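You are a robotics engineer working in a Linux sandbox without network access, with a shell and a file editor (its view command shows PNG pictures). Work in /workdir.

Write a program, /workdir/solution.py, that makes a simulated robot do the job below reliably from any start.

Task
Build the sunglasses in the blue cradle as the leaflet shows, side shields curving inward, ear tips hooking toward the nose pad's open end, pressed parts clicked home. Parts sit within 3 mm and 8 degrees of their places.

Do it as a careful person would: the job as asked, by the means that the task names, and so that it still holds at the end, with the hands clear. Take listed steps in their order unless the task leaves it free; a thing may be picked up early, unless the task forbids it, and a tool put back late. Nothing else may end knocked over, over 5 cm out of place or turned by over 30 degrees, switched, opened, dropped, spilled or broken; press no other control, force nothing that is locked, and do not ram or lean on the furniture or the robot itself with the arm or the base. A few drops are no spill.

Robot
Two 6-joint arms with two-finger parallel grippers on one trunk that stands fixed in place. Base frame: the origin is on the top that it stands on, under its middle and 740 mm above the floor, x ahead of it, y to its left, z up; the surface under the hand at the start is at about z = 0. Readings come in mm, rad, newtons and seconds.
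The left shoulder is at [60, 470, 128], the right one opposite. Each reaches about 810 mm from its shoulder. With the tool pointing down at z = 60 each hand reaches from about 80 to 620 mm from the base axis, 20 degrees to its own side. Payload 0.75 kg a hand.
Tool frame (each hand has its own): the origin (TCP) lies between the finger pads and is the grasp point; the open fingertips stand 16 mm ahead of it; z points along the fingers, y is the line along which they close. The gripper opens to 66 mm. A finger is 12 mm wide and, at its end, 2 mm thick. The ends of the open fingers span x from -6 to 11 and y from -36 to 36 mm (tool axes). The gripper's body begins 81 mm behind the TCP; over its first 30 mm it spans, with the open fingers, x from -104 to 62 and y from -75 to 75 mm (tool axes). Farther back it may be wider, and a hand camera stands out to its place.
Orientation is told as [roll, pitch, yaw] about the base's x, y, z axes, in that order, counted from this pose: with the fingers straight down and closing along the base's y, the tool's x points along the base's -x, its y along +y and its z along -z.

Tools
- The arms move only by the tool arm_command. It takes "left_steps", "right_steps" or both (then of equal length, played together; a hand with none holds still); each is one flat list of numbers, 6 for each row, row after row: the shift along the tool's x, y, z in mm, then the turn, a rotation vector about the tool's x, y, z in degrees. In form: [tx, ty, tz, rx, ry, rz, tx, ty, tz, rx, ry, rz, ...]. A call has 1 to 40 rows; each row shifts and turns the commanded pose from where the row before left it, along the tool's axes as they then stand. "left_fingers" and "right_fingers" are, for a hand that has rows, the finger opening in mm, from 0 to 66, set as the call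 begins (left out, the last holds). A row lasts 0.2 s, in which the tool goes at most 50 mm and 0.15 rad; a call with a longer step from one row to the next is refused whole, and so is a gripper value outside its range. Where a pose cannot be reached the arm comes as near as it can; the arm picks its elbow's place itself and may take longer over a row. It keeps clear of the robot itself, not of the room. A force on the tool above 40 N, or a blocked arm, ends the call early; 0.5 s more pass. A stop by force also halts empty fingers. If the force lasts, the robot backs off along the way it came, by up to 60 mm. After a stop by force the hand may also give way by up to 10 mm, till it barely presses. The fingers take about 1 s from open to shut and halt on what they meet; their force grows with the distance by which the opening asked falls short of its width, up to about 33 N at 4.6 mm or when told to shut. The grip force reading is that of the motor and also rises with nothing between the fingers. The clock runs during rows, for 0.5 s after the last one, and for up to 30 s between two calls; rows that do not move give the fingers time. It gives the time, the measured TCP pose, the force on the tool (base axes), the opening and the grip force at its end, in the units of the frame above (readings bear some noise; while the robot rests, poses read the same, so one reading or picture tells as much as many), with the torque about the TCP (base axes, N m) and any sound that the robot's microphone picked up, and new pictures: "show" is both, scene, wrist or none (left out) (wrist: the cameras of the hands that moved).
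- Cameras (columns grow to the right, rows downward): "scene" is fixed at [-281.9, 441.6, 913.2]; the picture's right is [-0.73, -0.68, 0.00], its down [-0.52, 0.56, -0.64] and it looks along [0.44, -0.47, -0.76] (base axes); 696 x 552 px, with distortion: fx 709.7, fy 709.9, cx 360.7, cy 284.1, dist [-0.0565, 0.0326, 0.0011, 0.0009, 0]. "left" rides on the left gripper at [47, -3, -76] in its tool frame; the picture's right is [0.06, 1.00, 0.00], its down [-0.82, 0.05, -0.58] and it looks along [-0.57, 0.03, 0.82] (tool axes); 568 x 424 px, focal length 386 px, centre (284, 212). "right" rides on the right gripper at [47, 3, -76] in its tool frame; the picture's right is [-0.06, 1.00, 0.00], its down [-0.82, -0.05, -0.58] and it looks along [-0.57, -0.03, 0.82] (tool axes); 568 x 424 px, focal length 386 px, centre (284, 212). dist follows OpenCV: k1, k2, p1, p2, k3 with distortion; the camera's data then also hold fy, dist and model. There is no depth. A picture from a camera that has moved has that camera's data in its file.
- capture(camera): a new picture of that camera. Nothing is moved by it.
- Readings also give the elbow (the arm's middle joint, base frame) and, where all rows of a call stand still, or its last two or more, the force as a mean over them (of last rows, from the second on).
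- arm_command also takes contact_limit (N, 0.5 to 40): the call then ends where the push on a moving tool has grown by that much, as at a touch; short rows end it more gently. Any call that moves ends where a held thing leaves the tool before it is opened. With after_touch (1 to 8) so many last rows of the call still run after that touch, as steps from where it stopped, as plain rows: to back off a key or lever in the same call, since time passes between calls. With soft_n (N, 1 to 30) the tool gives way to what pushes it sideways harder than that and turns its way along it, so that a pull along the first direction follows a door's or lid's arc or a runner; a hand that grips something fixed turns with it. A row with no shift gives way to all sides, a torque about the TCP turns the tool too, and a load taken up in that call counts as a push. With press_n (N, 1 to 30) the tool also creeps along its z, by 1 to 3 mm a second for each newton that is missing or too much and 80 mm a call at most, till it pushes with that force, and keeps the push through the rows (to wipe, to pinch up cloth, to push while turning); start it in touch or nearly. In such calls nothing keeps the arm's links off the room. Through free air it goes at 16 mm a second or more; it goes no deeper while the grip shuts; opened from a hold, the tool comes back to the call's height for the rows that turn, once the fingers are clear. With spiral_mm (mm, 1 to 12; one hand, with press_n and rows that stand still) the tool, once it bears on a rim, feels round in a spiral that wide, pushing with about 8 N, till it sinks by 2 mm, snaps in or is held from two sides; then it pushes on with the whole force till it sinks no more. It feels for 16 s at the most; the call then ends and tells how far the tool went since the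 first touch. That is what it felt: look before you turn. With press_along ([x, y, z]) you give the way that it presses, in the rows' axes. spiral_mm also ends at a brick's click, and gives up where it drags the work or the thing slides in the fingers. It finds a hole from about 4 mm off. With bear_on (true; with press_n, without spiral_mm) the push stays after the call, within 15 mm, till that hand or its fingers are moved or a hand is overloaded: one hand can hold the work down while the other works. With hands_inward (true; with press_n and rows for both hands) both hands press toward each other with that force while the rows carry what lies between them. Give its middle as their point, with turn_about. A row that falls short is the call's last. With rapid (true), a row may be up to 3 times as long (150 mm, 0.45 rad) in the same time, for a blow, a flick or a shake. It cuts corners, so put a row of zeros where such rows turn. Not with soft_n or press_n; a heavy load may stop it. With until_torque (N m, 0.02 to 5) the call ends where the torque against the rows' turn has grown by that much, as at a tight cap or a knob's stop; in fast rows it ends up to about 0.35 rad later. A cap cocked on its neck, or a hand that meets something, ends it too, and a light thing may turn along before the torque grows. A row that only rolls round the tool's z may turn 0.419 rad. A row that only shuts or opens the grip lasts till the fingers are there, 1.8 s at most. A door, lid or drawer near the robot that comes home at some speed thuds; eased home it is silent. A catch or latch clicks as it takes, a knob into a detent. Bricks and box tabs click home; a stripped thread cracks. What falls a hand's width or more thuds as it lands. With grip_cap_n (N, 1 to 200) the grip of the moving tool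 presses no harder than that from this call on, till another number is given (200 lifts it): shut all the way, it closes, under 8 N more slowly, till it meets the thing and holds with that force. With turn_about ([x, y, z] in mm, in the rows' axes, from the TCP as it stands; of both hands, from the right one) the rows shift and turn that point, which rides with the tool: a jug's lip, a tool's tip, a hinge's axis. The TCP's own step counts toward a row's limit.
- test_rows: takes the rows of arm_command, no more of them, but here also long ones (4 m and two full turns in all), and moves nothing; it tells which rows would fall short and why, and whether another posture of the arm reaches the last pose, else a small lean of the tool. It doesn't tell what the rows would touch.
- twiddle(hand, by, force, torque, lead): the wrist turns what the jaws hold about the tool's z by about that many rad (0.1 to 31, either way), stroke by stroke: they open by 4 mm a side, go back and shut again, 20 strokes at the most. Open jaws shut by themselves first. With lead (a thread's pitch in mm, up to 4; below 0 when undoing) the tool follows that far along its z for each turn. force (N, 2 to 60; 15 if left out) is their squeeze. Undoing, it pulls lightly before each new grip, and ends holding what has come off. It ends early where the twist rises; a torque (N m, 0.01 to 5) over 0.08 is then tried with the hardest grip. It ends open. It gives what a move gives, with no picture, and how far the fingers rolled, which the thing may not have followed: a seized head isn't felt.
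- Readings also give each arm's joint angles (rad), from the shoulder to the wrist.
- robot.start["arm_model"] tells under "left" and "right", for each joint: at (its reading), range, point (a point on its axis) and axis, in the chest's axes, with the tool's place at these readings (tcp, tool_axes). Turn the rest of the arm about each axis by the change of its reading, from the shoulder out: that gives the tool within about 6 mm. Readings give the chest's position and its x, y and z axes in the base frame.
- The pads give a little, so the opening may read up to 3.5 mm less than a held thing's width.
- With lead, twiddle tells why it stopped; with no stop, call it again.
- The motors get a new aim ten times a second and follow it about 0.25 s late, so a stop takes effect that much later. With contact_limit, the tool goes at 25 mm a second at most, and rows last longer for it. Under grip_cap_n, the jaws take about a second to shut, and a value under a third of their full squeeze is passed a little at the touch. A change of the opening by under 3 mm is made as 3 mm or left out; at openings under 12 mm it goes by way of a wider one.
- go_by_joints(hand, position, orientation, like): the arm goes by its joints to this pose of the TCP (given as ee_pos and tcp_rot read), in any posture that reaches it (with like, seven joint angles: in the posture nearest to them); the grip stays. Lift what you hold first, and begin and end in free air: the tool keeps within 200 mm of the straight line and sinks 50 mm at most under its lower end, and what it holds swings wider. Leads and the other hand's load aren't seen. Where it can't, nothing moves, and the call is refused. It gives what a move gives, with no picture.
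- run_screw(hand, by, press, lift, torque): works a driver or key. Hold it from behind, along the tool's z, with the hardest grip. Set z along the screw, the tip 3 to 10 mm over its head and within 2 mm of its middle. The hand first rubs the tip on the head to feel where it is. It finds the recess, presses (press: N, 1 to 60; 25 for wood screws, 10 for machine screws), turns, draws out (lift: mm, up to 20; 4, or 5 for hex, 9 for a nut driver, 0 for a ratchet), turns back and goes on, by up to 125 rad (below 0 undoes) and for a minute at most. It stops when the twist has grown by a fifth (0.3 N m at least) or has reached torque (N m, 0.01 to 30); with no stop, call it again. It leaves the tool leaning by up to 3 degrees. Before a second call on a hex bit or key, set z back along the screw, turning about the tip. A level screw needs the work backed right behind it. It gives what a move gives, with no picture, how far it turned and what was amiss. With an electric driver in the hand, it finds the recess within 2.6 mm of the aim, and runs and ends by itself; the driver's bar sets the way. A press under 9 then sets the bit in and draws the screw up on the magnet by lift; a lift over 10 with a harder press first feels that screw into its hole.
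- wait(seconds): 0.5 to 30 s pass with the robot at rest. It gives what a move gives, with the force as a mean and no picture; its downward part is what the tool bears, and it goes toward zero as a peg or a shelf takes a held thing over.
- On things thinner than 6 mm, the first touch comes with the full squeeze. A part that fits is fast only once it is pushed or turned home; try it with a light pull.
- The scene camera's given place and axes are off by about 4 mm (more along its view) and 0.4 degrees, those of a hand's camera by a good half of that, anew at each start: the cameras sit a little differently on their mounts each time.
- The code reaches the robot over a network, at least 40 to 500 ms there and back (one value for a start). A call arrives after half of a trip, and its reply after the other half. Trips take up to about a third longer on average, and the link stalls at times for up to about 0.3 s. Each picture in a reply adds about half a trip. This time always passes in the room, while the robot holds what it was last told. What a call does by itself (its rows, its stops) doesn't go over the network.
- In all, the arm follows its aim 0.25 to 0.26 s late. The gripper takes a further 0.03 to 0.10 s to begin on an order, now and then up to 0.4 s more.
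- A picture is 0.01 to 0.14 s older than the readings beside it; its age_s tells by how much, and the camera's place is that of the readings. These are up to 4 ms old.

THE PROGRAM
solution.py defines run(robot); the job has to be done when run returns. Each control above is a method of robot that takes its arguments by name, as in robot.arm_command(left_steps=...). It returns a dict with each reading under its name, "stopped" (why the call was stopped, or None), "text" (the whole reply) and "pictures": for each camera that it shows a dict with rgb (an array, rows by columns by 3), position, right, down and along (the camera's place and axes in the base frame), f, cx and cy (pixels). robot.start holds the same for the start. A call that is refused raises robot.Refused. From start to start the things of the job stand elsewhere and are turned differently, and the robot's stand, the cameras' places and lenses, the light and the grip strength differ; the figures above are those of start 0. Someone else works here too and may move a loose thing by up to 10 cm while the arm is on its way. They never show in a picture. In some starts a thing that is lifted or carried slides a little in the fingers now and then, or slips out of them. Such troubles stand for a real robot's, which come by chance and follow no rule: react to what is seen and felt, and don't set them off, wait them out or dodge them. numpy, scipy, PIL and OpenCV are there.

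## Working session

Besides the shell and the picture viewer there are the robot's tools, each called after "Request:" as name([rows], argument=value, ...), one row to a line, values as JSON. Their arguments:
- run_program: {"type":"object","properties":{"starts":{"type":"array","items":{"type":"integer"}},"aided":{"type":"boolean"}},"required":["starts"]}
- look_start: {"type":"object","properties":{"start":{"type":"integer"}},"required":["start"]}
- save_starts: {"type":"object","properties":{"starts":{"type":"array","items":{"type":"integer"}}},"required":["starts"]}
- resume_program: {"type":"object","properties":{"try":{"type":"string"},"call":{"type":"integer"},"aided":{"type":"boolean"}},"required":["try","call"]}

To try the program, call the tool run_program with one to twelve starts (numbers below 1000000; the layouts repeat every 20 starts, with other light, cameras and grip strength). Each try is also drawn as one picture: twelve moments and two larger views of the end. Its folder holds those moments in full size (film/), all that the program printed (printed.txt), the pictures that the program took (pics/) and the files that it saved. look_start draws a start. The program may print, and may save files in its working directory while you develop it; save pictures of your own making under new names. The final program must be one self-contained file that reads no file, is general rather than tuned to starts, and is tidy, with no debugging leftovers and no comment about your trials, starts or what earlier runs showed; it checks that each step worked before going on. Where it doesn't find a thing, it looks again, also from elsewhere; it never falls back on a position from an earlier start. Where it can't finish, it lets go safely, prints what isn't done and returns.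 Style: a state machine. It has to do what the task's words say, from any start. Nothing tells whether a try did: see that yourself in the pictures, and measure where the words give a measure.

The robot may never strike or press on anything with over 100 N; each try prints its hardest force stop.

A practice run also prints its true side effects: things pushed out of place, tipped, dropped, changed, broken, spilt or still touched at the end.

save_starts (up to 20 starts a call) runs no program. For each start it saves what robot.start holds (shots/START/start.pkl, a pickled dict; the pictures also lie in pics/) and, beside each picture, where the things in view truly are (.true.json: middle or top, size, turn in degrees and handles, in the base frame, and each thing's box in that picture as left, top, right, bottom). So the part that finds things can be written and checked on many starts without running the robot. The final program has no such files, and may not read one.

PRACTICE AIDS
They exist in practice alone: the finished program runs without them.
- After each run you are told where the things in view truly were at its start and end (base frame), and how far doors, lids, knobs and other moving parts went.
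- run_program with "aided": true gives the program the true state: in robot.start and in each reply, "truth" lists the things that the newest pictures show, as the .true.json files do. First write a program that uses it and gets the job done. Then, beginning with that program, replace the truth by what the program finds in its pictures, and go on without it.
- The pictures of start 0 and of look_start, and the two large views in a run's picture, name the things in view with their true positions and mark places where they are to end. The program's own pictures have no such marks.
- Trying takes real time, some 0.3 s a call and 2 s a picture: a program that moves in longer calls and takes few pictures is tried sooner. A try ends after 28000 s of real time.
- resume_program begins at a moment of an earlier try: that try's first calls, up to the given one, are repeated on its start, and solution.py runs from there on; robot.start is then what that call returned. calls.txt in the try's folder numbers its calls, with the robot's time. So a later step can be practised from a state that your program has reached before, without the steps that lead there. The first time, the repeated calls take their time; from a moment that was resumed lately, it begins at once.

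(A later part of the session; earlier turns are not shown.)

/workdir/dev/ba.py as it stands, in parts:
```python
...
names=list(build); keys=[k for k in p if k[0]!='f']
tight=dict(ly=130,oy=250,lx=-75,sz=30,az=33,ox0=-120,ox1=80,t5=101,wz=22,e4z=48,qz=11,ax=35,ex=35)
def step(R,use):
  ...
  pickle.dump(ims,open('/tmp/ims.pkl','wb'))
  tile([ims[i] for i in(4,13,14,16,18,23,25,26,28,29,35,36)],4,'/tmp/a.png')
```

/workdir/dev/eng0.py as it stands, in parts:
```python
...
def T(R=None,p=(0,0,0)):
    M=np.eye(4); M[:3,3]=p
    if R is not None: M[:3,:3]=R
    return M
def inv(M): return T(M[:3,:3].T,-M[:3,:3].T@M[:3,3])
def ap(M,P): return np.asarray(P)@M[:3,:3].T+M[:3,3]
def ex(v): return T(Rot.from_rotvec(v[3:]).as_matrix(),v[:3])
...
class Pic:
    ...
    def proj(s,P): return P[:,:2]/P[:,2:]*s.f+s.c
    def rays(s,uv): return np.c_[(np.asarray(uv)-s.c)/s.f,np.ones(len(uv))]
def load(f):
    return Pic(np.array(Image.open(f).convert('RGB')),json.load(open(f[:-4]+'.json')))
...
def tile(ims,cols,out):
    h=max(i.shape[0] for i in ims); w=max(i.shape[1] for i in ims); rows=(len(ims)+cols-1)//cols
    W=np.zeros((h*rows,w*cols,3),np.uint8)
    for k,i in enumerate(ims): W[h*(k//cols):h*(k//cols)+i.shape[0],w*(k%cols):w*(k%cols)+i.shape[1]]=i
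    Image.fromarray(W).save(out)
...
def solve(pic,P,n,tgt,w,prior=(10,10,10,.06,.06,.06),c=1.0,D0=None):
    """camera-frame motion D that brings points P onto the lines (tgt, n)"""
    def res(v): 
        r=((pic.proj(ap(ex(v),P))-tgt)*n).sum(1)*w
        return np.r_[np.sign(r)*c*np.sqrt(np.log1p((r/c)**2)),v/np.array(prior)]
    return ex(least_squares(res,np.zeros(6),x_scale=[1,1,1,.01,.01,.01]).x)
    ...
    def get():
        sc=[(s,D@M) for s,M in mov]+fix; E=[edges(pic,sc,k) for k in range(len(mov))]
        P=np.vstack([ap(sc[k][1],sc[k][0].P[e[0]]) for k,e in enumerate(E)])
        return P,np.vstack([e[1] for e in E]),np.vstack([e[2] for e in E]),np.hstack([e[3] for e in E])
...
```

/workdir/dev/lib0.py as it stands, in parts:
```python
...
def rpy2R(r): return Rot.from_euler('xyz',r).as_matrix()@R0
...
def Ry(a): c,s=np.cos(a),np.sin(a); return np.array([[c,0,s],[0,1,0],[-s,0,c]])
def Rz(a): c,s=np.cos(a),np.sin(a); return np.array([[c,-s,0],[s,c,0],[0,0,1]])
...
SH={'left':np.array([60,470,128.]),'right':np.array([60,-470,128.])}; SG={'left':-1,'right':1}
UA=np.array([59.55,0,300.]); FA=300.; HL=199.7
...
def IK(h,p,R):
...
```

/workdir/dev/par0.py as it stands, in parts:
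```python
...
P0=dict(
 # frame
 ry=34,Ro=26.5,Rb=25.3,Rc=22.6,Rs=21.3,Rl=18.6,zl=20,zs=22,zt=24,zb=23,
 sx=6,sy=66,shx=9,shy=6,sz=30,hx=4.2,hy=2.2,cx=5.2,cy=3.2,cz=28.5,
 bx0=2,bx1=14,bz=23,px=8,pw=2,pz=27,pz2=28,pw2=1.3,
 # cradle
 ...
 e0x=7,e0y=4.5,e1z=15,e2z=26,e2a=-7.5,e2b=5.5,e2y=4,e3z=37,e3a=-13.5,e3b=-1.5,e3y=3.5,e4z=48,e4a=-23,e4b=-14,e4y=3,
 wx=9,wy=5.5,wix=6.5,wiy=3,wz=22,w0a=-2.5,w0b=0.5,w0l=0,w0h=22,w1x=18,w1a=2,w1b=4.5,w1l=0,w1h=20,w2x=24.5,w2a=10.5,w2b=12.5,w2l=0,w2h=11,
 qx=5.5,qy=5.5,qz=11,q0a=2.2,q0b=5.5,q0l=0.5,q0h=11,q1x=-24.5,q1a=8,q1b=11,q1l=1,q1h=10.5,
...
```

View /workdir/start0/pics/000_scene.png

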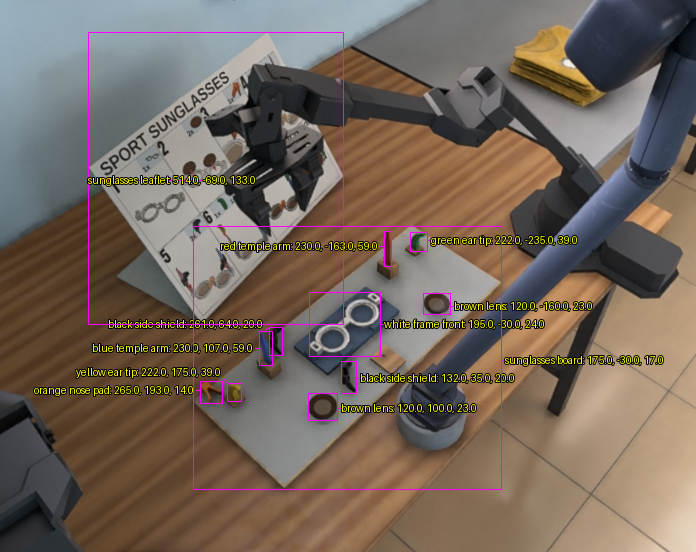

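```bash
cd /workdir; python3 -c "
import pickle,sys
sys.path.insert(0,'dev')
from par0 import *
p,O,C=pickle.load(open('/tmp/ba.pkl','rb'))
print({k:round(float(v),2) for k,v in p.items()})
L=[r for r in pickle.load(open('runs/004_start0/log.pkl','rb')) if r[3].get('pictures')]
for i,l in enumerate(L): print(i,l[0],l[1],end=' | ')
"; ls runs/004_start0/pics | head -50; ls runs/003_start0/pics
```

```text
{'ry': 34.01, 'Ro': 26.4, 'Rb': 26.1, 'Rc': 22.65, 'Rs': 21.3, 'Rl': 18.79, 'zl': 20.45, 'zs': 22.0, 'zt': 23.8, 'zb': 23.4, 'sx': 4.03, 'sy': 66.13, 'shx': 9.05, 'shy': 5.61, 'sz': 30.0, 'hx': 4.31, 'hy': 2.34, 'cx': 4.94, 'cy': 3.34, 'cz': 28.33, 'bx0': 2.2, 'bx1': 12.97, 'bz': 23.17, 'px': 7.4, 'pw': 2.16, 'pz': 27.04, 'pz2': 29.53, 'pw2': 2.17, 'kx0': -37.33, 'kx1': 37.22, 'ky': 82.29, 'tz': 21.0, 'tw': 12.0, 'tx0': 27.2, 'tx1': 35.0, 'ty0': 72.7, 'ty1': 80.0, 'ox0': -120.0, 'ox1': 80.0, 'oy': 250.0, 'mi': 0.85, 'ax': 35.0, 'ayl': 135.25, 'ayr': -134.83, 'ahx': 14.94, 'ahy': 10.99, 'az': 33.0, 'slx': 7.75, 'sly': 4.17, 'ex': 35.0, 'eyl': 205.19, 'eyr': -204.55, 'ehx': 11.6, 'ehy': 11.83, 'ez': 14.7, 'nx0': -107.87, 'nx1': -64.18, 'nhy': 16.92, 'nz': 14.23, 'npx': -76.0, 'npw': 1.82, 'npz': 17.07, 'lx': -75.0, 'ly': 130.0, 'lr': 13.0, 'lr2': 15.0, 'fx0': -1.8, 'fx1': 7.6, 'fz': 16.0, 'fs': 0.09, 'fk0': 0.32, 'fk1': 0.25, 'ft': 0.8, 'fo': 0.5, 't1': 10.0, 't2': 75.44, 't3': 85.4, 't4': 100.0, 't5': 101.0, 'tx': 5.7, 'ty': 2.22, 't3x': 4.24, 't3y': 1.76, 't4x': 3.07, 't4y': 1.34, 't5x': 4.01, 't5y': 1.58, 't0x': 4.0, 't0y': 2.0, 'e0x': 6.44, 'e0y': 4.46, 'e1z': 14.99, 'e2z': 25.88, 'e2a': -6.74, 'e2b': 4.78, 'e2y': 3.85, 'e3z': 36.88, 'e3a': -12.3, 'e3b': -1.62, 'e3y': 3.29, 'e4z': 48.0, 'e4a': -22.9, 'e4b': -15.14, 'e4y': 2.58, 'wx': 9.23, 'wy': 2.87, 'wix': 6.7, 'wiy':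 2.98, 'wz': 22.0, 'w0a': 1.37, 'w0b': 2.37, 'w0l': -0.2, 'w0h': 22.85, 'w1x': 18.18, 'w1a': -2.97, 'w1b': -0.04, 'w1l': -3.48, 'w1h': 17.52, 'w2x': 24.27, 'w2a': -9.62, 'w2b': 10.78, 'w2l': 2.37, 'w2h': 8.57, 'qx': 5.84, 'qy': 6.01, 'qz': 11.0, 'q0a': 3.62, 'q0b': 7.16, 'q0l': 2.32, 'q0h': 8.14, 'q1x': -23.48, 'q1a': 7.85, 'q1b': 10.96, 'q1l': 1.74, 'q1h': 9.93}
0 frame 0 30 right | 1 frame 0 30 right | 2 frame 0 0 right | 3 frame 0 -25 right | 4 frame 60 0 right | 5 frame 90 -20 right | 6 frame 90 30 right | 7 socket 0 30 right | 8 socket 0 -20 right | 9 socket 90 0 right | 10 socket 40 0 right | 11 red 0 0 right | 12 red 0 -30 right | 13 red 90 -30 right | 14 red 45 -30 right | 15 green 0 -25 right | 16 green 90 -25 right | 17 green 0 30 right | 18 green 60 0 right | 19 lens 0 30 right | 20 lens 90 -25 right | 21 block 0 30 right | 22 block 90 -10 right | 23 shield 50 -25 right | 24 shield 140 -25 right | 25 shield 95 0 right | 26 nose 0 30 left | 27 nose 0 -20 left | 28 nose -90 -25 left | 29 nose -150 -10 left | 30 nose -45 0 left | 31 yellow -90 -25 left | 32 yellow 0 30 left | 33 yellow 0 -25 left | 34 shield -43 -20 left | 35 shield -133 -20 left | 36 shield -90 30 left | 37 board 0 30 left | 38 board -90 20 left | 000_left.json
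000_left.png
000_right.json
000_right.png
000_scene.json
000_scene.png
004_right.json
004_right.png
008_right.json
008_right.png
012_right.json
012_right.png
015_right.json
015_right.png
019_right.json
019_right.png
023_right.json
023_right.png
027_right.json
027_right.png
031_right.json
031_right.png
034_right.json
034_right.png
038_right.json
038_right.png
042_right.json
042_right.png
046_right.json
046_right.png
050_right.json
050_right.png
054_right.json
054_right.png
057_right.json
057_right.png
061_right.json
061_right.png
065_right.json
065_right.png
069_right.json
069_right.png
073_right.json
073_right.png
077_right.json
077_right.png
081_right.json
081_right.png
085_right.json
085_right.png
000_left.json
000_left.png
000_right.json
000_right.png
000_scene.json
000_scene.png
001_right.json
001_right.png
002_right.json
002_right.png
003_right.json
003_right.png
005_right.json
005_right.png
006_right.json
006_right.png
007_right.json
007_right.png
008_right.json
008_right.png
010_right.json
010_right.png
011_right.json
011_right.png
012_right.json
012_right.png
012_scene.json
012_scene.png
013_right.json
013_right.png
014_right.json
014_right.png
```

```bash
cd /workdir; python3 -c "
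import pickle,sys
sys.path.insert(0,'dev')
from par0 import *
p,O,C=pickle.load(open('/tmp/ba.pkl','rb'))
L=[r for r in pickle.load(open('runs/004_start0/log.pkl','rb')) if r[3].get('pictures')]
ims=[]
for i,l in enumerate(L):
    pic=Pic(l[3]['pictures'][l[1]]['rgb'],l[3]['pictures'][l[1]])
    for n in('s1','s2'):
        P=ap(C[i]@O[n],[[0,3,11]]); u=pic.proj(P)[0]
        r=int(34*386/P[0,2])
        if P[0,2]<200 and r<u[0]<568-r and r*.6<u[1]<424-r*.6:
            im=cv2.getRectSubPix(pic.rgb,(2*r,2*r),tuple(u)); im=(255*(im/255.)**.5).astype(np.uint8)
            im=cv2.resize(im,(400,400),interpolation=cv2.INTER_CUBIC)[::-1,::-1].copy(); cv2.putText(im,f'{i} {n}',(5,25),0,.8,(255,0,0),2); ims.append(im)
print(len(ims)); tile(ims,4,'/tmp/a.png')
"
```

```text
12
```

View /tmp/a.png

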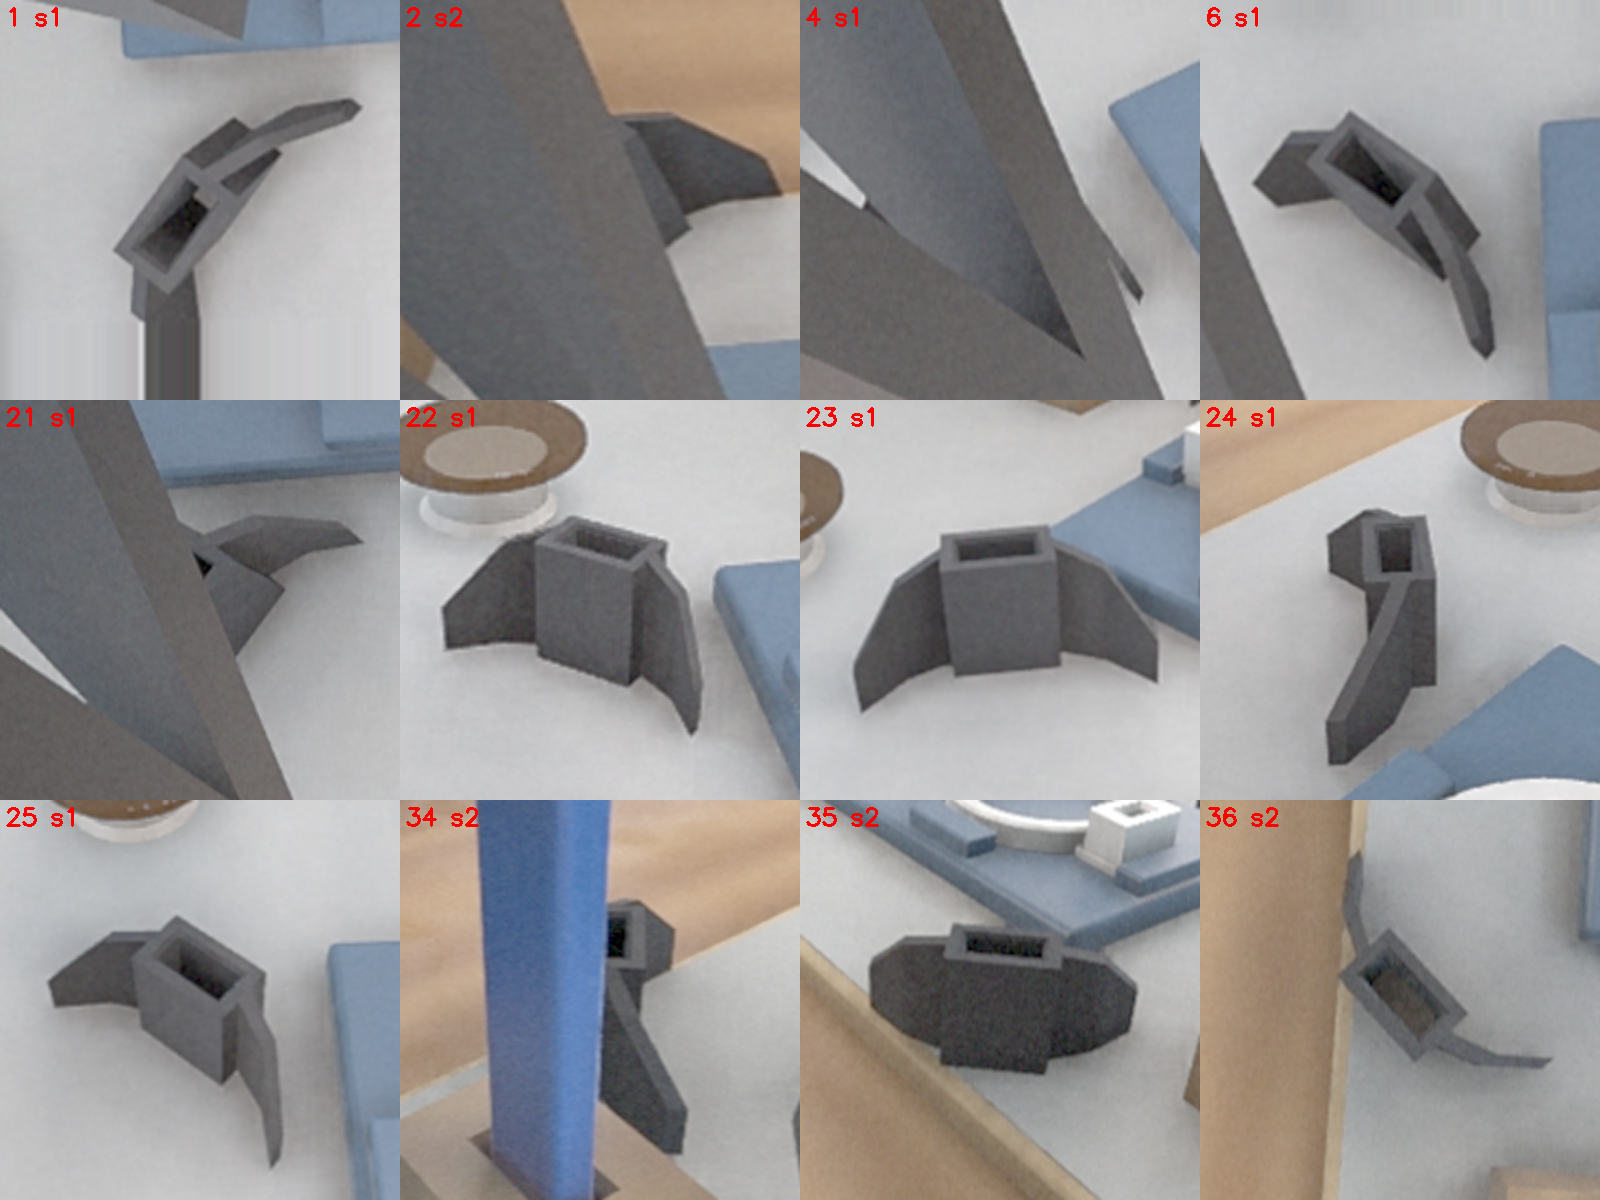

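```bash
cd /workdir; cat > /tmp/r.py <<'E'
import pickle,sys
sys.path.insert(0,'dev')
from par0 import *
from lib0 import Rz
p,O,C=pickle.load(open('/tmp/ba.pkl','rb'))
L=[r for r in pickle.load(open('runs/004_start0/log.pkl','rb')) if r[3].get('pictures')]
def px(i,n,xy):
    pic=Pic(L[i][3]['pictures'][L[i][1]]['rgb'],L[i][3]['pictures'][L[i][1]])
    P=ap(C[i]@O[n],[[0,3,11]]); u=pic.proj(P)[0]; r=int(34*386/P[0,2])
    q=399-np.array(xy,float)%400
    return pic,u+(q-199.5)*2*r/400
def tri(n,obs):
    A=np.zeros((3,3));b=np.zeros(3)
    for i,xy in obs:
        pic,u=px(i,n,xy); M=inv(C[i]); d=M[:3,:3]@pic.rays([u])[0]; d/=np.linalg.norm(d); Q=np.eye(3)-np.outer(d,d); A+=Q;b+=Q@M[:3,3]
    return np.linalg.solve(A,b)
np.set_printoptions(precision=2,suppress=True)
pts=dict(
 tfl=[(23,(941,564)),(25,(134,955)),(22,(537,540))],
 tfr=[(23,(1058,559)),(25,(224,1009)),(22,(632,571)),(24,(1365,578))],
 tbr=[(23,(1049,527)),(25,(266,972)),(22,(668,547)),(24,(1434,577))],
 tbl=[(23,(941,535)),(25,(177,916)),(24,(1425,517))],
 bfl=[(23,(954,677)),(25,(142,1027)),(22,(538,656))],
 bfr=[(23,(1061,666)),(25,(223,1085)),(22,(631,686))],
 wl_b=[(23,(862,713)),(25,(54,1007)),(22,(446,650))],
 wr_b=[(23,(1158,682)),(25,(272,1168)),(22,(691,735)),(24,(1330,764))],
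 wl_t=[(23,(856,668)),(25,(50,986)),(22,(443,606))],
 wr_t=[(23,(1158,644)),(24,(1327,721))],
)
X={k:tri('s1',v) for k,v in pts.items()}
c=(X['tfl']+X['tfr']+X['tbr']+X['tbl'])/4; ex_=X['tfl']-X['tfr']+X['tbl']-X['tbr']; a=np.arctan2(ex_[1],ex_[0])
M=T(Rz(a),[c[0],c[1],9]); print(c,np.degrees(a))
for k,v in X.items(): print(k,ap(inv(M),v))
print(O['s1'],O['s2'])
E
python3 /tmp/r.py
```

```text
[-60.83  67.93  31.01] 139.53990139186817
tfl [ 8.91  5.41 22.58]
tfr [-8.97  5.28 22.23]
tbr [-9.07 -5.28 21.53]
tbl [ 9.13 -5.41 21.69]
bfl [ 9.37  5.39 -0.1 ]
bfr [-9.12  5.08 -0.18]
wl_b [24.44 12.56  0.24]
wr_b [-24.43  11.97   0.15]
wl_t [23.43 13.15  9.71]
wr_t [-24.19  12.12   8.41]
[[  0.76   0.64  -0.   -62.86]
 [ -0.64   0.76  -0.    66.08]
 [  0.     0.     1.     9.  ]
 [  0.     0.     0.     1.  ]] [[ 0.72  0.69  0.   66.24]
 [-0.69  0.72  0.   94.36]
 [ 0.   -0.    1.    9.  ]
 [ 0.    0.    0.    1.  ]]
```

```bash
cd /workdir; cat > /tmp/r2.py <<'E'
import pickle,sys
sys.path.insert(0,'dev')
from par0 import *
from lib0 import Rz
p,O,C=pickle.load(open('/tmp/ba.pkl','rb'))
for k in p:
    if k[0]=='w' or k[:2]=='q0' or k[:2]=='t5': p[k]=P0[k]
p.update(w0a=-1.2,w0b=1.2,w1a=2.5,w1b=5.2,w2h=9,wy=5.3,w2a=10,w2b=12.3)
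O['s1']=T(Rz(np.radians(139.5)),(-60.8,67.9,9))
R=Rz(np.radians(137)); O['s2']=T(R,np.array([66,94,9])-R@[0,3.5,0])
pickle.dump((p,O,C),open('/tmp/ba.pkl','wb'))
E
python3 /tmp/r2.py; sed -i "s/w0a=-2.5,w0b=0.5,w0l=0,w0h=22,w1x=18,w1a=2,w1b=4.5,w1l=0,w1h=20,w2x=24.5,w2a=10.5,w2b=12.5,w2l=0,w2h=11/w0a=-1.2,w0b=1.2,w0l=0,w0h=22,w1x=18,w1a=2.5,w1b=5.2,w1l=0,w1h=19,w2x=24.5,w2a=10,w2b=12.3,w2l=0,w2h=9/" dev/par0.py; sed -i "s/tight=dict(/tight=dict(w0l=0,w1l=0,w2l=0,/" dev/ba.py; sed -i 's/(4,13,14,16,18,23,25,26,28,29,35,36)/(22,23,24,25,26,27,28,29,30,35,36,13)/' dev/ba.py; time python3 dev/ba.py 4 4 3 3 2 2
```

```text
4 0.7476637360461245
4 0.784434621459566
3 0.6759015487205411
3 0.7146606533812854
2 0.7345261503458209
2 0.7317394605768742
[0.8  0.82 0.73 0.7  0.81 0.82 0.84 0.83 0.76 0.82 0.78 0.77 0.8  0.78 0.77 0.79 0.77 0.82 0.79 0.79 0.79 0.64 0.8  0.79 0.73 0.71 0.64 0.75 0.79 0.66 0.66 0.7  0.51
 0.59 0.15 0.7  0.59 0.73 0.81]
{'ry': 34.02, 'Ro': 26.5, 'Rb': 26.49, 'Rc': 22.79, 'Rs': 21.46, 'Rl': 18.73, 'zl': 20.33, 'zs': 20.86, 'zt': 23.57, 'zb': 23.21, 'sx': 4.0, 'sy': 66.19, 'shx': 9.07, 'shy': 5.68, 'sz': 29.99, 'hx': 4.2, 'hy': 2.25, 'cx': 5.17, 'cy': 3.2, 'cz': 28.15, 'bx0': 2.0, 'bx1': 12.94, 'bz': 23.33, 'px': 7.56, 'pw': 2.4, 'pz': 27.16, 'pz2': 29.7, 'pw2': 1.85, 'kx0': -37.37, 'kx1': 37.29, 'ky': 82.37, 'tz': 21.0, 'tw': 12.0, 'tx0': 27.2, 'tx1': 35.0, 'ty0': 72.7, 'ty1': 80.0, 'ox0': -120.0, 'ox1': 80.0, 'oy': 250.0, 'mi': 0.69, 'ax': 35.0, 'ayl': 135.25, 'ayr': -134.93, 'ahx': 15.0, 'ahy': 11.03, 'az': 33.0, 'slx': 7.72, 'sly': 4.11, 'ex': 35.0, 'eyl': 205.36, 'eyr': -204.86, 'ehx': 11.75, 'ehy': 11.82, 'ez': 14.51, 'nx0': -107.94, 'nx1': -64.21, 'nhy': 16.93, 'nz': 14.26, 'npx': -76.06, 'npw': 1.79, 'npz': 16.98, 'lx': -75.0, 'ly': 130.0, 'lr': 13.0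, 'lr2': 15.0, 't1': 10.0, 't2': 76.52, 't3': 85.52, 't4': 100.0, 't5': 101.0, 'tx': 5.76, 'ty': 2.17, 't3x': 4.12, 't3y': 1.61, 't4x': 3.03, 't4y': 1.41, 't5x': 2.43, 't5y': 0.94, 't0x': 4.0, 't0y': 2.0, 'e0x': 6.44, 'e0y': 4.52, 'e1z': 14.97, 'e2z': 26.01, 'e2a': -6.73, 'e2b': 4.72, 'e2y': 3.92, 'e3z': 36.99, 'e3a': -12.49, 'e3b': -1.82, 'e3y': 3.3, 'e4z': 48.0, 'e4a': -22.97, 'e4b': -15.32, 'e4y': 2.71, 'wx': 9.25, 'wy': 5.55, 'wix': 6.89, 'wiy': 3.35, 'wz': 21.99, 'w0a': -1.49, 'w0b': 1.44, 'w0l': 0.0, 'w0h': 21.84, 'w1x': 16.99, 'w1a': 2.02, 'w1b': 4.91, 'w1l': 0.0, 'w1h': 18.85, 'w2x': 24.5, 'w2a': 9.52, 'w2b': 12.28, 'w2l': 0.0, 'w2h': 8.78, 'qx': 6.13, 'qy': 6.0, 'qz': 11.0, 'q0a': 2.17, 'q0b': 6.09, 'q0l': 1.17, 'q0h': 11.06, 'q1x': -23.34, 'q1a': 8.04, 'q1b': 11.05, 'q1l': 1.29, 'q1h': 11.27}
frame [0. 0. 0.] [-0.  0.  0.]
board [-0. -0. -0.] [ 0. -0. -0.]
red [  35.16 -134.84    8.99] [-1.8  -0.32 -0.83]
blue [ 34.86 135.17   9.  ] [-0.57 -0.24 -1.48]
green [  35.01 -204.94   15.  ] [ 0.   -0.    0.02]
yellow [ 35.03 205.41  15.  ] [-0.    0.    0.49]
s1 [-61.08  68.03   9.  ] [  0.    -0.   139.82]
s2 [68.04 96.15  9.  ] [  0.     0.   136.31]
nose [ 78.98 223.62   8.87] [ 0.43 -2.79 -1.4 ]
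real	0m12.231s
user	0m19.835s
sys	0m0.252s
```

View /tmp/a.png

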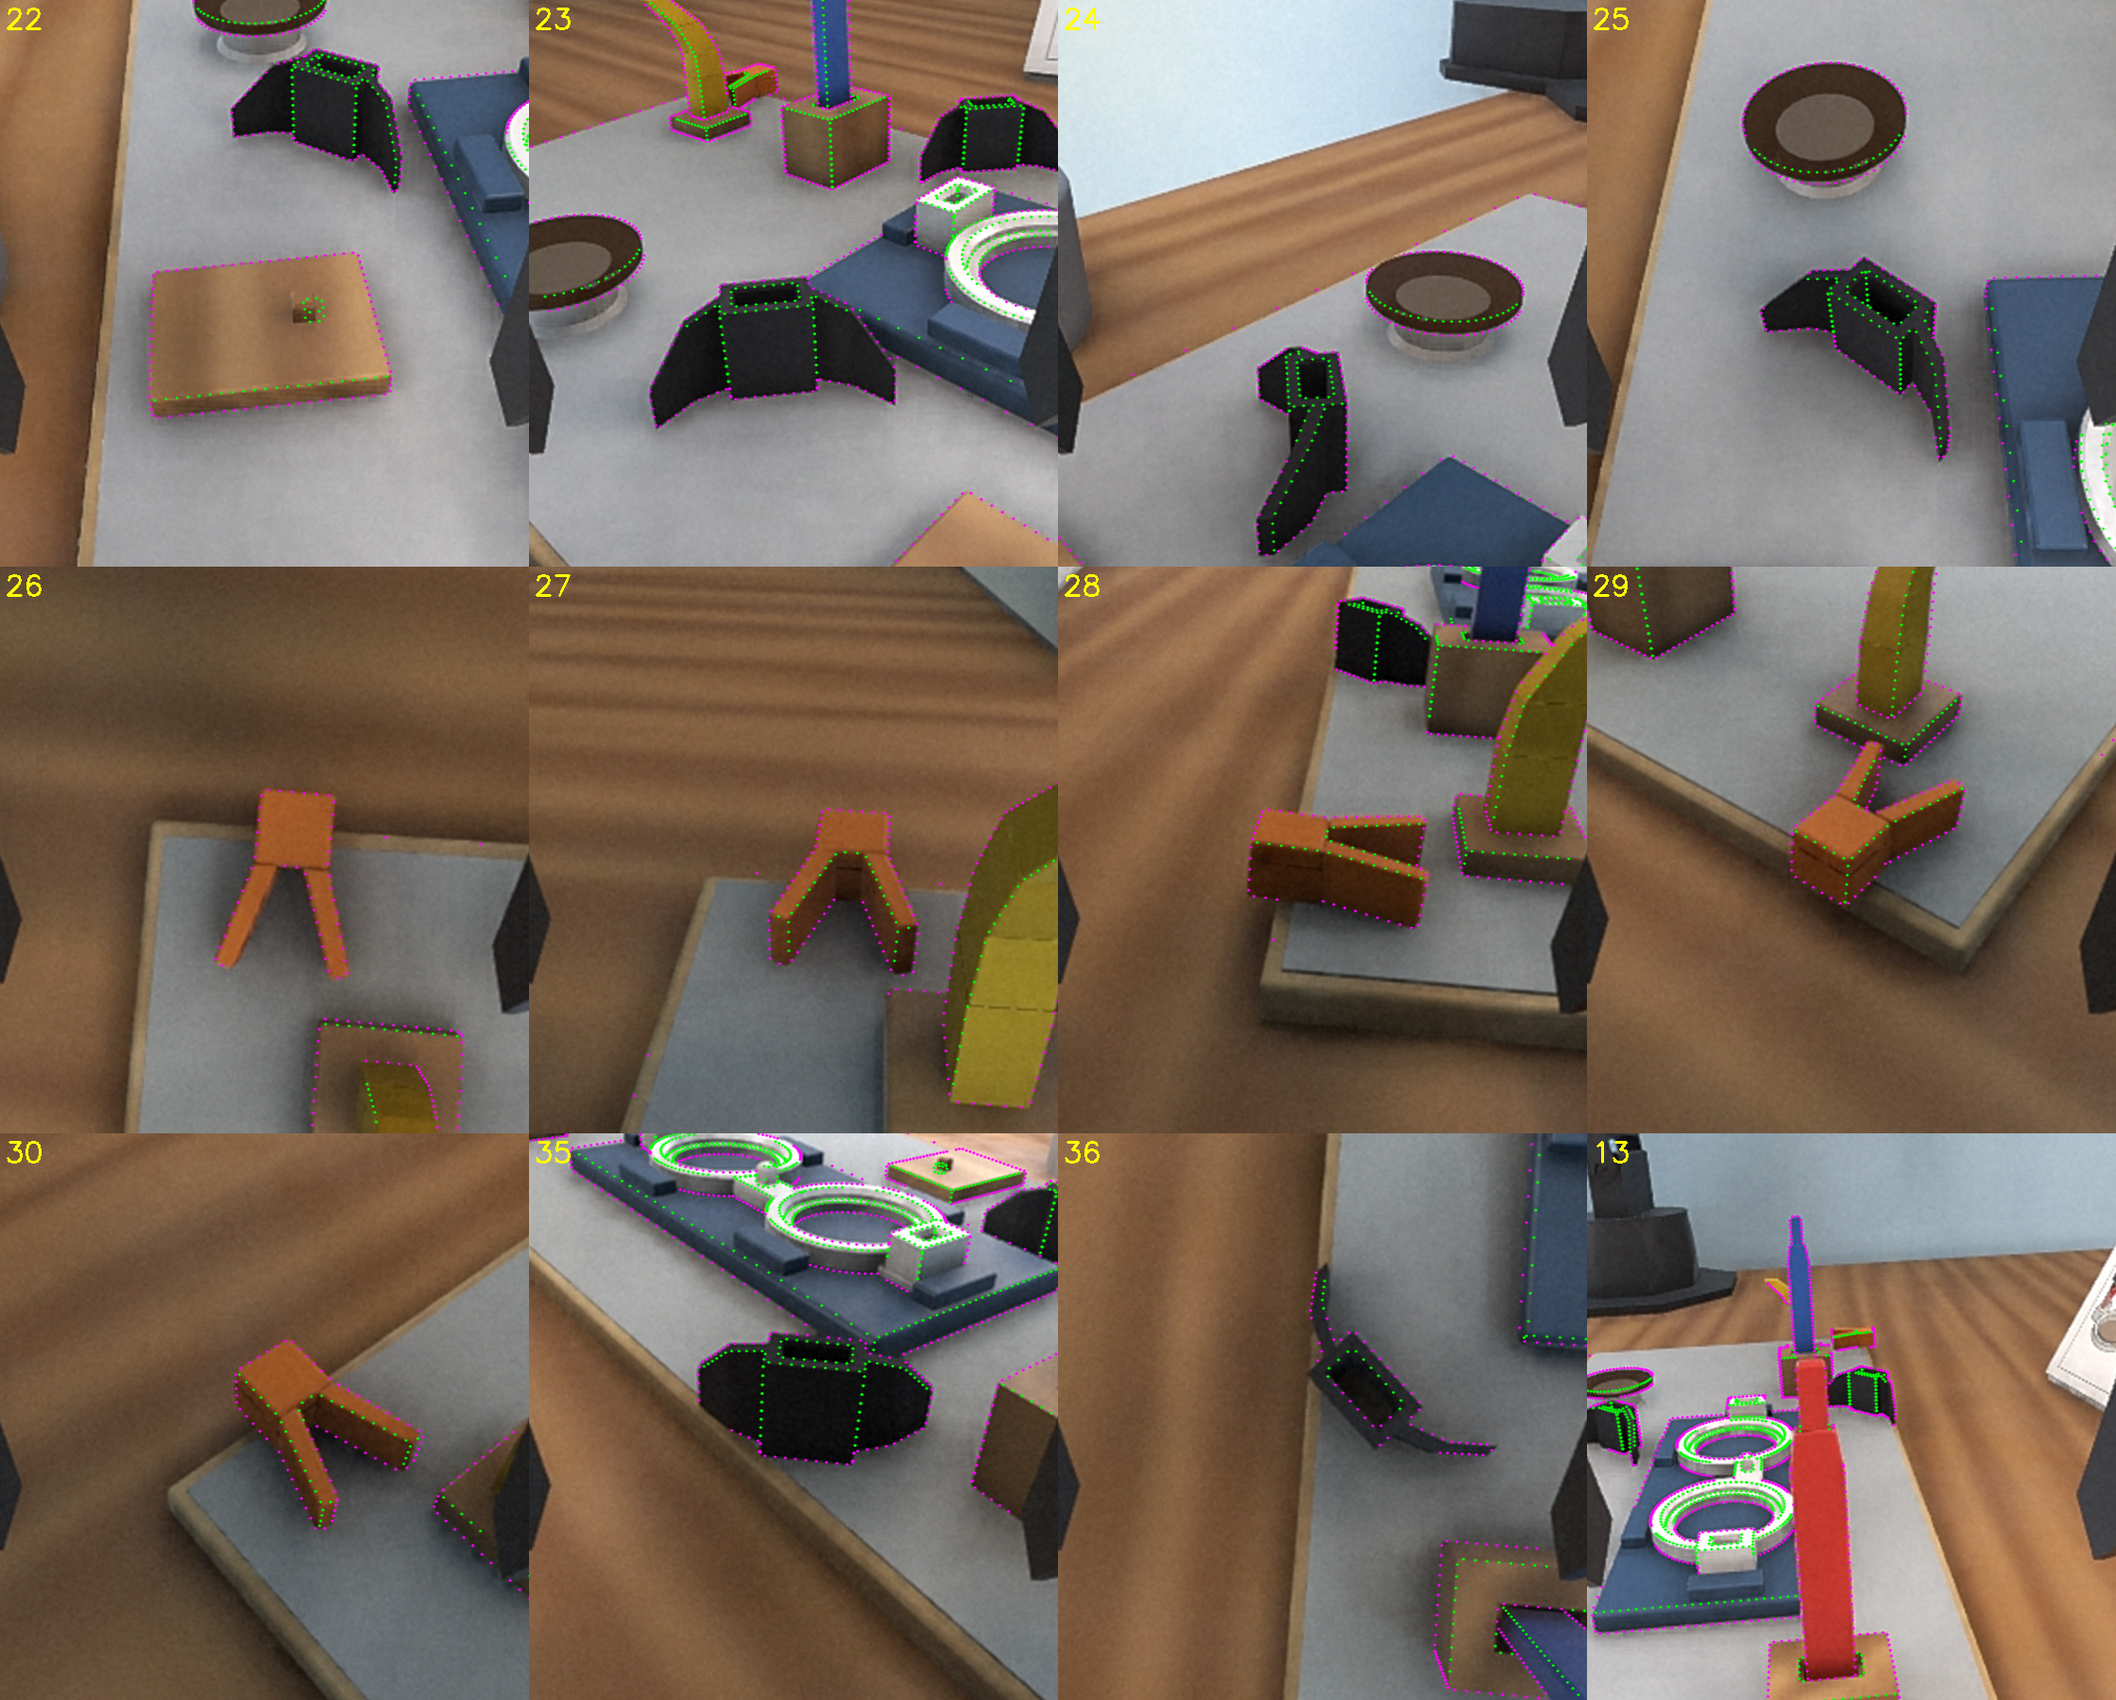

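```bash
cd /workdir; cp /tmp/ba.pkl dev/ba_state.pkl; cat > /tmp/r3.py <<'E'
import pickle,sys
sys.path.insert(0,'dev')
from par0 import *
from lib0 import *
np.set_printoptions(precision=2,suppress=True,linewidth=170)
p,O,C=pickle.load(open('/tmp/ba.pkl','rb'))
L=[r for r in pickle.load(open('runs/004_start0/log.pkl','rb')) if r[3].get('pictures')]
def chain(h,q):
    s=SG[h]; A0=Rz(s*q[0]); A=A0@Ry(q[1]); B=A@Ry(q[2]); B2=B@Rz(s*q[3]); R5=B2@Ry(q[4]); R=R5@Rz(s*q[5])
    e=SH[h]+A@UA; w=e+B[:,2]*FA; t=w+R[:,2]*HL
    axes=[np.array([0,0,s*1.]),A0[:,1],A0[:,1],s*B[:,2],B2[:,1],s*R[:,2]]; pts=[SH[h],SH[h],e,w,w,w]
    masses=[(.8,SH[h]+A@UA*.65,1),(.7,e+B[:,2]*170,2),(.9,w+R[:,2]*85+R[:,0]*8,5)]
    tau=np.array([sum(m*9.81e-3*np.cross(c-pts[j],[0,0,-1])@axes[j] for m,c,k in masses if k>=j) for j in range(6)])
    return T(R,t),tau
for hand in('right','left'):
  D=[]
  for i,(tag,h,c,r) in enumerate(L):
    if h!=hand or i==34: continue
    pic=Pic(r['pictures'][h]['rgb'],r['pictures'][h]); Ht=T(rpy2R(r[h+'_tcp_rot']),r[h+'_ee_pos']); X=inv(Ht)@pic.read
    true=T(p=(195,-30,0))@inv(C[i]); E=true@inv(X)
    q=IK(h,Ht[:3,3],Ht[:3,:3]); qt=IK(h,E[:3,3],E[:3,:3])
    D.append((q,X,true)); print(i,tag.ljust(15),E[:3,3]-Ht[:3,3],np.degrees(Rot.from_matrix(E[:3,:3]@Ht[:3,:3].T).as_rotvec()),'dq',np.degrees(qt-q),'tau',chain(h,q)[1][1:])
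  for mode in(0,1,2):
    def res(v):
        out=[]
        for q,X,true in D:
            tau=chain(hand,q)[1]
            M=chain(hand,q+v[:6]+(mode>0)*v[6:12]*tau+(mode>1)*v[24:30]*np.tanh(tau/.02))[0]@X@ex(v[12:18]); E=inv(M)@ex(v[18:24])@true
            out+=list(ap(E,[0,0,90])-[0,0,90])+list(Rot.from_matrix(E[:3,:3]).as_rotvec()*100)
        return np.r_[out,v/np.r_[[.05]*6,[.1]*6,2,2,2,.01,.01,.01,.5,.5,.3,.001,.001,.002,[.03]*6]*.3]
    s=least_squares(res,np.zeros(30)); r=s.fun[:-30].reshape(-1,6); print(mode,'rms',np.sqrt((r**2).mean(0)),'\n',np.degrees(s.x[:6]),np.degrees(s.x[6:12]),np.degrees(s.x[24:]),s.x[12:15],np.degrees(s.x[15:18]),s.x[18:21])
  print(r)
E
python3 /tmp/r3.py
```

```text
0 frame 0 30      [-0.52  0.27  6.57] [ 3.03  3.61 -0.74] dq [-1.61 -0.9   1.53  4.26 -0.68 -2.27] tau [ 7.59  3.57 -0.38 -0.2  -0.  ]
1 frame 0 30      [0.24 1.93 6.11] [ 2.76  3.34 -1.38] dq [-1.52 -0.59  1.06  4.14 -0.49 -1.99] tau [ 7.77  3.42 -0.36 -0.22 -0.  ]
2 frame 0 0       [-3.34 -2.13  0.49] [ 0.95  3.51 -1.23] dq [-1.25 -0.63  0.97  3.91 -0.45 -1.41] tau [ 7.08  3.57 -0.06 -0.   -0.  ]
3 frame 0 -25     [-2.31 -7.67 -5.03] [-0.55  3.34 -1.97] dq [-1.09 -0.5   0.89  3.74 -0.25 -0.89] tau [ 6.99  3.36  0.23 -0.05 -0.  ]
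4 frame 60 0      [-2.95 -1.91  0.6 ] [ 1.21  3.37 -1.41] dq [-1.38 -0.62  0.89  3.95 -0.43 -1.58] tau [ 6.46  3.44 -0.01 -0.06  0.  ]
5 frame 90 -20    [ 1.91 -1.42  2.36] [ 1.39  2.19 -2.25] dq [-1.34 -0.55  0.63  3.72 -0.31 -1.36] tau [ 5.37  3.33 -0.06  0.17  0.  ]
6 frame 90 30     [-3.36 -2.67 -1.88] [ 1.41  4.48 -0.56] dq [-1.34 -1.03  1.87  4.05 -1.19 -1.41] tau [ 8.54  3.36  0.11 -0.41  0.  ]
7 socket 0 30     [0.01 2.61 5.48] [ 3.13  3.18 -1.77] dq [-1.68 -0.55  1.03  4.32 -0.47 -2.29] tau [ 6.92  3.24 -0.33 -0.26 -0.  ]
8 socket 0 -20    [-3.13 -6.96 -3.98] [-0.09  2.76 -1.96] dq [-0.94 -0.52  1.    3.21 -0.38 -0.66] tau [ 6.07  3.22  0.16 -0.02 -0.  ]
9 socket 90 0     [-3.29 -0.64  0.54] [ 1.47  3.01 -1.77] dq [-1.32 -0.47  0.64  3.86 -0.34 -1.44] tau [ 5.74  3.28  0.02 -0.05  0.  ]
10 socket 40 0     [-3.41 -1.13  0.52] [ 1.21  3.05 -1.75] dq [-1.27 -0.5   0.68  3.78 -0.31 -1.35] tau [ 5.81  3.29 -0.03 -0.05 -0.  ]
11 red 0 0         [-5.57 -0.45  0.53] [ 1.72  3.32 -1.09] dq [-1.39 -0.66  0.74  3.98 -0.28 -1.65] tau [ 4.59  3.58 -0.06 -0.02 -0.  ]
12 red 0 -30       [-5.1  -8.57 -5.77] [-0.61  3.27 -1.96] dq [-0.94 -0.56  0.72  3.75  0.06 -0.95] tau [ 4.25  3.35  0.28 -0.08 -0.  ]
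13 red 90 -30      [2.96 1.36 5.84] [ 2.83  0.97 -2.09] dq [-1.73 -0.65  0.41  3.98  0.02 -1.89] tau [ 2.68  3.52 -0.21  0.11  0.  ]
14 red 45 -30      [-2.94 -5.04 -1.9 ] [ 0.32  2.43 -2.01] dq [-0.81 -0.72  0.4   3.19  0.59 -0.61] tau [ 2.24  3.63  0.14  0.23 -0.  ]
15 green 0 -25     [-5.5  -7.8  -4.14] [-0.2   2.91 -2.58] dq [-1.   -0.55  0.56  3.81  0.22 -0.97] tau [ 3.09  3.03  0.2  -0.05 -0.  ]
16 green 90 -25    [3.64 1.38 5.27] [ 2.71  0.58 -2.53] dq [-2.   -0.68  0.32  3.81  0.23 -1.91] tau [ 2.22  3.15 -0.18  0.05  0.  ]
17 green 0 30      [-1.22  4.71  4.46] [ 3.67  1.96 -1.96] dq [-1.7  -0.6   0.7   3.9  -0.37 -2.04] tau [ 4.73  3.02 -0.26 -0.34 -0.  ]
18 green 60 0      [-4.6   1.77  0.4 ] [ 2.14  2.47 -1.79] dq [-1.48 -0.46  0.45  3.81 -0.18 -1.62] tau [ 3.07  3.24  0.   -0.06 -0.  ]
19 lens 0 30       [-1.23  4.8   6.03] [ 1.96  3.09 -2.29] dq [-1.55 -0.22  0.23  3.91  0.38 -1.51] tau [ 4.9   2.98 -0.32 -0.26 -0.  ]
20 lens 90 -25     [ 1.54 -1.79  1.95] [ 0.95  1.88 -2.69] dq [-1.41 -0.81  0.55  3.33  0.13 -1.01] tau [ 2.41  3.08 -0.06  0.22  0.  ]
21 block 0 30      [-0.17  2.78  6.17] [ 1.88  3.51 -1.77] dq [-1.44 -0.42  0.77  4.11 -0.2  -1.73] tau [ 7.22  3.34 -0.37 -0.19 -0.  ]
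22 block 90 -10    [-1.09 -2.28  0.65] [ 0.65  2.94 -2.01] dq [-1.27 -0.57  0.81  3.9  -0.42 -1.41] tau [ 5.74  3.29 -0.    0.07  0.  ]
23 shield 50 -25   [ 1.62 -6.39 -2.72] [-0.31  2.91 -2.  ] dq [-1.2  -0.64  0.94  3.71 -0.38 -1.08] tau [ 6.56  3.48  0.15  0.14 -0.  ]
24 shield 140 -25  [2.11 1.17 6.07] [ 2.22  2.56 -1.81] dq [-1.34 -0.77  1.12  4.05 -0.74 -1.82] tau [ 7.32  3.53 -0.22  0.03  0.  ]
25 shield 95 0     [-2.52 -1.93  0.53] [ 0.91  3.64 -1.  ] dq [-1.3  -0.67  1.1   3.97 -0.68 -1.55] tau [ 7.6   3.57  0.02 -0.06  0.  ]
0 rms [0.24 0.22 0.27 0.3  0.26 0.18] 
 [-1.25  0.12 -0.05  4.13 -0.12 -1.58] [-0. -0.  0. -0. -0.  0.] [0. 0. 0. 0. 0. 0.] [-0.27  0.53 -0.43] [-0.04 -0.05 -0.11] [-0.11  2.94  0.07]
1 rms [0.24 0.23 0.26 0.28 0.26 0.18] 
 [-1.25  0.08 -0.01  4.12 -0.13 -1.59] [-0.    0.01 -0.01 -0.19 -0.02 -0.64] [0. 0. 0. 0. 0. 0.] [-0.26  0.66 -0.58] [-0.04 -0.07 -0.1 ] [-0.1   2.88  0.19]
2 rms [0.24 0.23 0.26 0.28 0.26 0.17] 
 [-1.25  0.07 -0.01  4.12 -0.13 -1.6 ] [-0.    0.01 -0.01 -0.23 -0.08 -0.15] [ 0.    0.02 -0.    0.01  0.01 -0.66] [-0.26  0.67 -0.58] [-0.04 -0.07 -0.1 ] [-0.1   2.89  0.18]
[[-0.67  0.12 -0.03  0.28  0.54  0.12]
 [ 0.17  0.09  0.14  0.1   0.18  0.09]
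 [ 0.04 -0.23 -0.17 -0.13  0.05  0.08]
 [-0.09 -0.15 -0.08 -0.23 -0.12  0.28]
 [-0.33 -0.17 -0.23  0.03  0.03  0.06]
 [-0.04  0.26  0.09  0.18 -0.11 -0.09]
 [ 0.18 -0.59  0.04 -0.31 -0.08  0.27]
 [-0.15  0.21  0.31  0.36  0.53  0.06]
 [-0.21 -0.36  0.15 -0.91  0.3   0.03]
 [ 0.11  0.1   0.2   0.17 -0.1   0.04]
 [ 0.32  0.02  0.07 -0.09 -0.15 -0.08]
 [ 0.07 -0.18  0.12 -0.06  0.19  0.04]
 [-0.17 -0.17 -0.03 -0.31  0.03  0.13]
 [ 0.02  0.28  0.46  0.14  0.01 -0.29]
 [ 0.46  0.19 -0.22 -0.03 -0.35 -0.47]
 [ 0.05  0.02  0.05 -0.26 -0.2   0.1 ]
 [-0.31  0.32 -0.11  0.28 -0.04 -0.22]
 [-0.03  0.02  0.21 -0.4   0.33 -0.06]
 [ 0.02  0.14  0.67  0.1  -0.13 -0.16]
 [ 0.39  0.29 -0.48  0.36 -0.71 -0.12]
 [-0.2  -0.33 -0.42  0.38  0.03 -0.08]
 [ 0.15  0.04  0.12  0.17 -0.26  0.06]
 [ 0.01 -0.24 -0.18  0.02  0.03  0.1 ]
 [-0.16  0.26 -0.31 -0.02  0.13  0.25]
 [ 0.35  0.21 -0.22  0.27 -0.18 -0.22]
 [ 0.02 -0.16 -0.19 -0.07  0.04  0.05]]
26 nose 0 30       [ 2.1   3.21 -0.82] [2.37 1.33 1.71] dq [-0.49  1.16 -1.15 -0.39  1.95  2.27] tau [ 6.17  2.87 -0.24 -0.35  0.  ]
27 nose 0 -20      [ 7.27  6.71 -3.87] [ 1.37 -0.22  3.27] dq [-1.11  1.25 -0.57 -0.59  1.45  2.18] tau [ 4.42  2.9   0.14 -0.    0.  ]
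28 nose -90 -25    [ 1.1   1.12 -3.03] [0.59 1.83 1.47] dq [-0.51  1.05 -0.7  -0.39  1.06  1.85] tau [ 3.81  2.83 -0.14  0.05  0.  ]
29 nose -150 -10   [ 2.7   4.55 -2.22] [1.5  1.19 1.9 ] dq [-0.72  0.96 -0.85 -0.43  1.55  1.68] tau [ 5.49  3.11 -0.04 -0.02  0.  ]
30 nose -45 0      [ 3.71  3.62 -4.43] [ 0.8  -0.16  2.17] dq [-0.54  0.74  0.08 -0.75 -0.25  2.08] tau [ 4.6   3.03 -0.01 -0.07  0.  ]
31 yellow -90 -25  [ 1.4   2.07 -3.99] [1.03 1.76 1.49] dq [-0.65  1.18 -0.56 -0.31  1.02  1.56] tau [ 3.05  3.17 -0.13  0.11  0.  ]
32 yellow 0 30     [ 2.07  3.36 -2.64] [ 1.47 -0.23  0.95] dq [-0.2   0.29  0.08 -0.81  0.14  1.31] tau [ 5.66  3.15 -0.29 -0.31  0.  ]
33 yellow 0 -25    [ 8.4   4.5  -0.56] [1.11 0.44 2.52] dq [-1.82  0.65 -0.83  0.92  1.33 -0.45] tau [ 4.3   3.07  0.21 -0.06  0.  ]
35 shield -133 -20 [ 2.62  3.77 -3.23] [1.77 1.38 1.49] dq [-0.53  1.01 -1.03 -0.55  1.75  1.92] tau [ 6.83  3.35 -0.16 -0.01  0.  ]
36 shield -90 30   [ 4.91  4.33 -2.52] [ 2.16 -0.65  1.9 ] dq [-0.55  1.42 -1.36 -0.72  2.    1.29] tau [ 8.4   3.32  0.17 -0.4   0.  ]
37 board 0 30      [ 1.25  2.59 -4.11] [ 2.57 -0.36  1.01] dq [ 0.18  0.64 -0.17 -0.99  1.    1.81] tau [ 6.14  3.6  -0.37 -0.18  0.  ]
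38 board -90 20    [ 4.78  2.72 -2.32] [ 2.22 -0.53  1.84] dq [-0.56  1.2  -0.62 -0.7   1.54  1.23] tau [ 5.65  3.49  0.1  -0.32  0.  ]
0 rms [0.43 1.06 0.78 1.01 0.67 0.35] 
 [-0.75  0.44  0.03 -0.06  1.13  1.74] [ 0.  0. -0.  0.  0.  0.] [0. 0. 0. 0. 0. 0.] [-0.18 -1.24  2.02] [-0.03  0.09  0.01] [-1.05 -0.19  0.15]
1 rms [0.42 0.93 0.78 1.1  0.61 0.36] 
 [-0.73  0.58 -0.45 -0.07  1.34  1.68] [-0.   -0.01  0.09 -0.03  0.99 -0.26] [0. 0. 0. 0. 0. 0.] [-0.05 -1.59  2.36] [0.04 0.15 0.03] [-0.92 -0.54  0.01]
2 rms [0.46 0.82 0.72 1.12 0.58 0.4 ] 
 [-0.75  0.34 -0.52 -0.08  1.33  1.76] [ 0.   -0.01  0.21 -2.08  0.24 -0.09] [-0.    0.12 -0.19  0.45  0.18 -0.41] [ 0.09 -1.36  2.4 ] [-0.11  0.2   0.08] [-0.91 -0.09 -0.05]
[[-0.27  0.03 -0.65  0.97  0.69 -0.22]
 [ 0.86 -0.55  1.14 -0.13  1.01 -0.45]
 [ 0.36 -0.35 -0.39 -0.11  0.29 -0.12]
 [-0.14  0.15 -1.   -0.38 -0.13 -0.47]
 [-0.97 -0.57  1.16 -1.48 -0.27 -0.44]
 [ 0.42 -0.24 -0.21 -0.19  0.18 -0.15]
 [ 0.02 -0.1   0.72 -1.68 -1.36  0.73]
 [-0.27  1.78 -0.58  1.77  0.21  0.36]
 [-0.09  0.41 -0.83  0.13 -0.55 -0.31]
 [-0.35  0.7   0.14  1.34 -0.22  0.23]
 [-0.1  -1.78  0.68 -1.55  0.11  0.36]
 [ 0.52  0.5  -0.13  1.26  0.06  0.48]]
```

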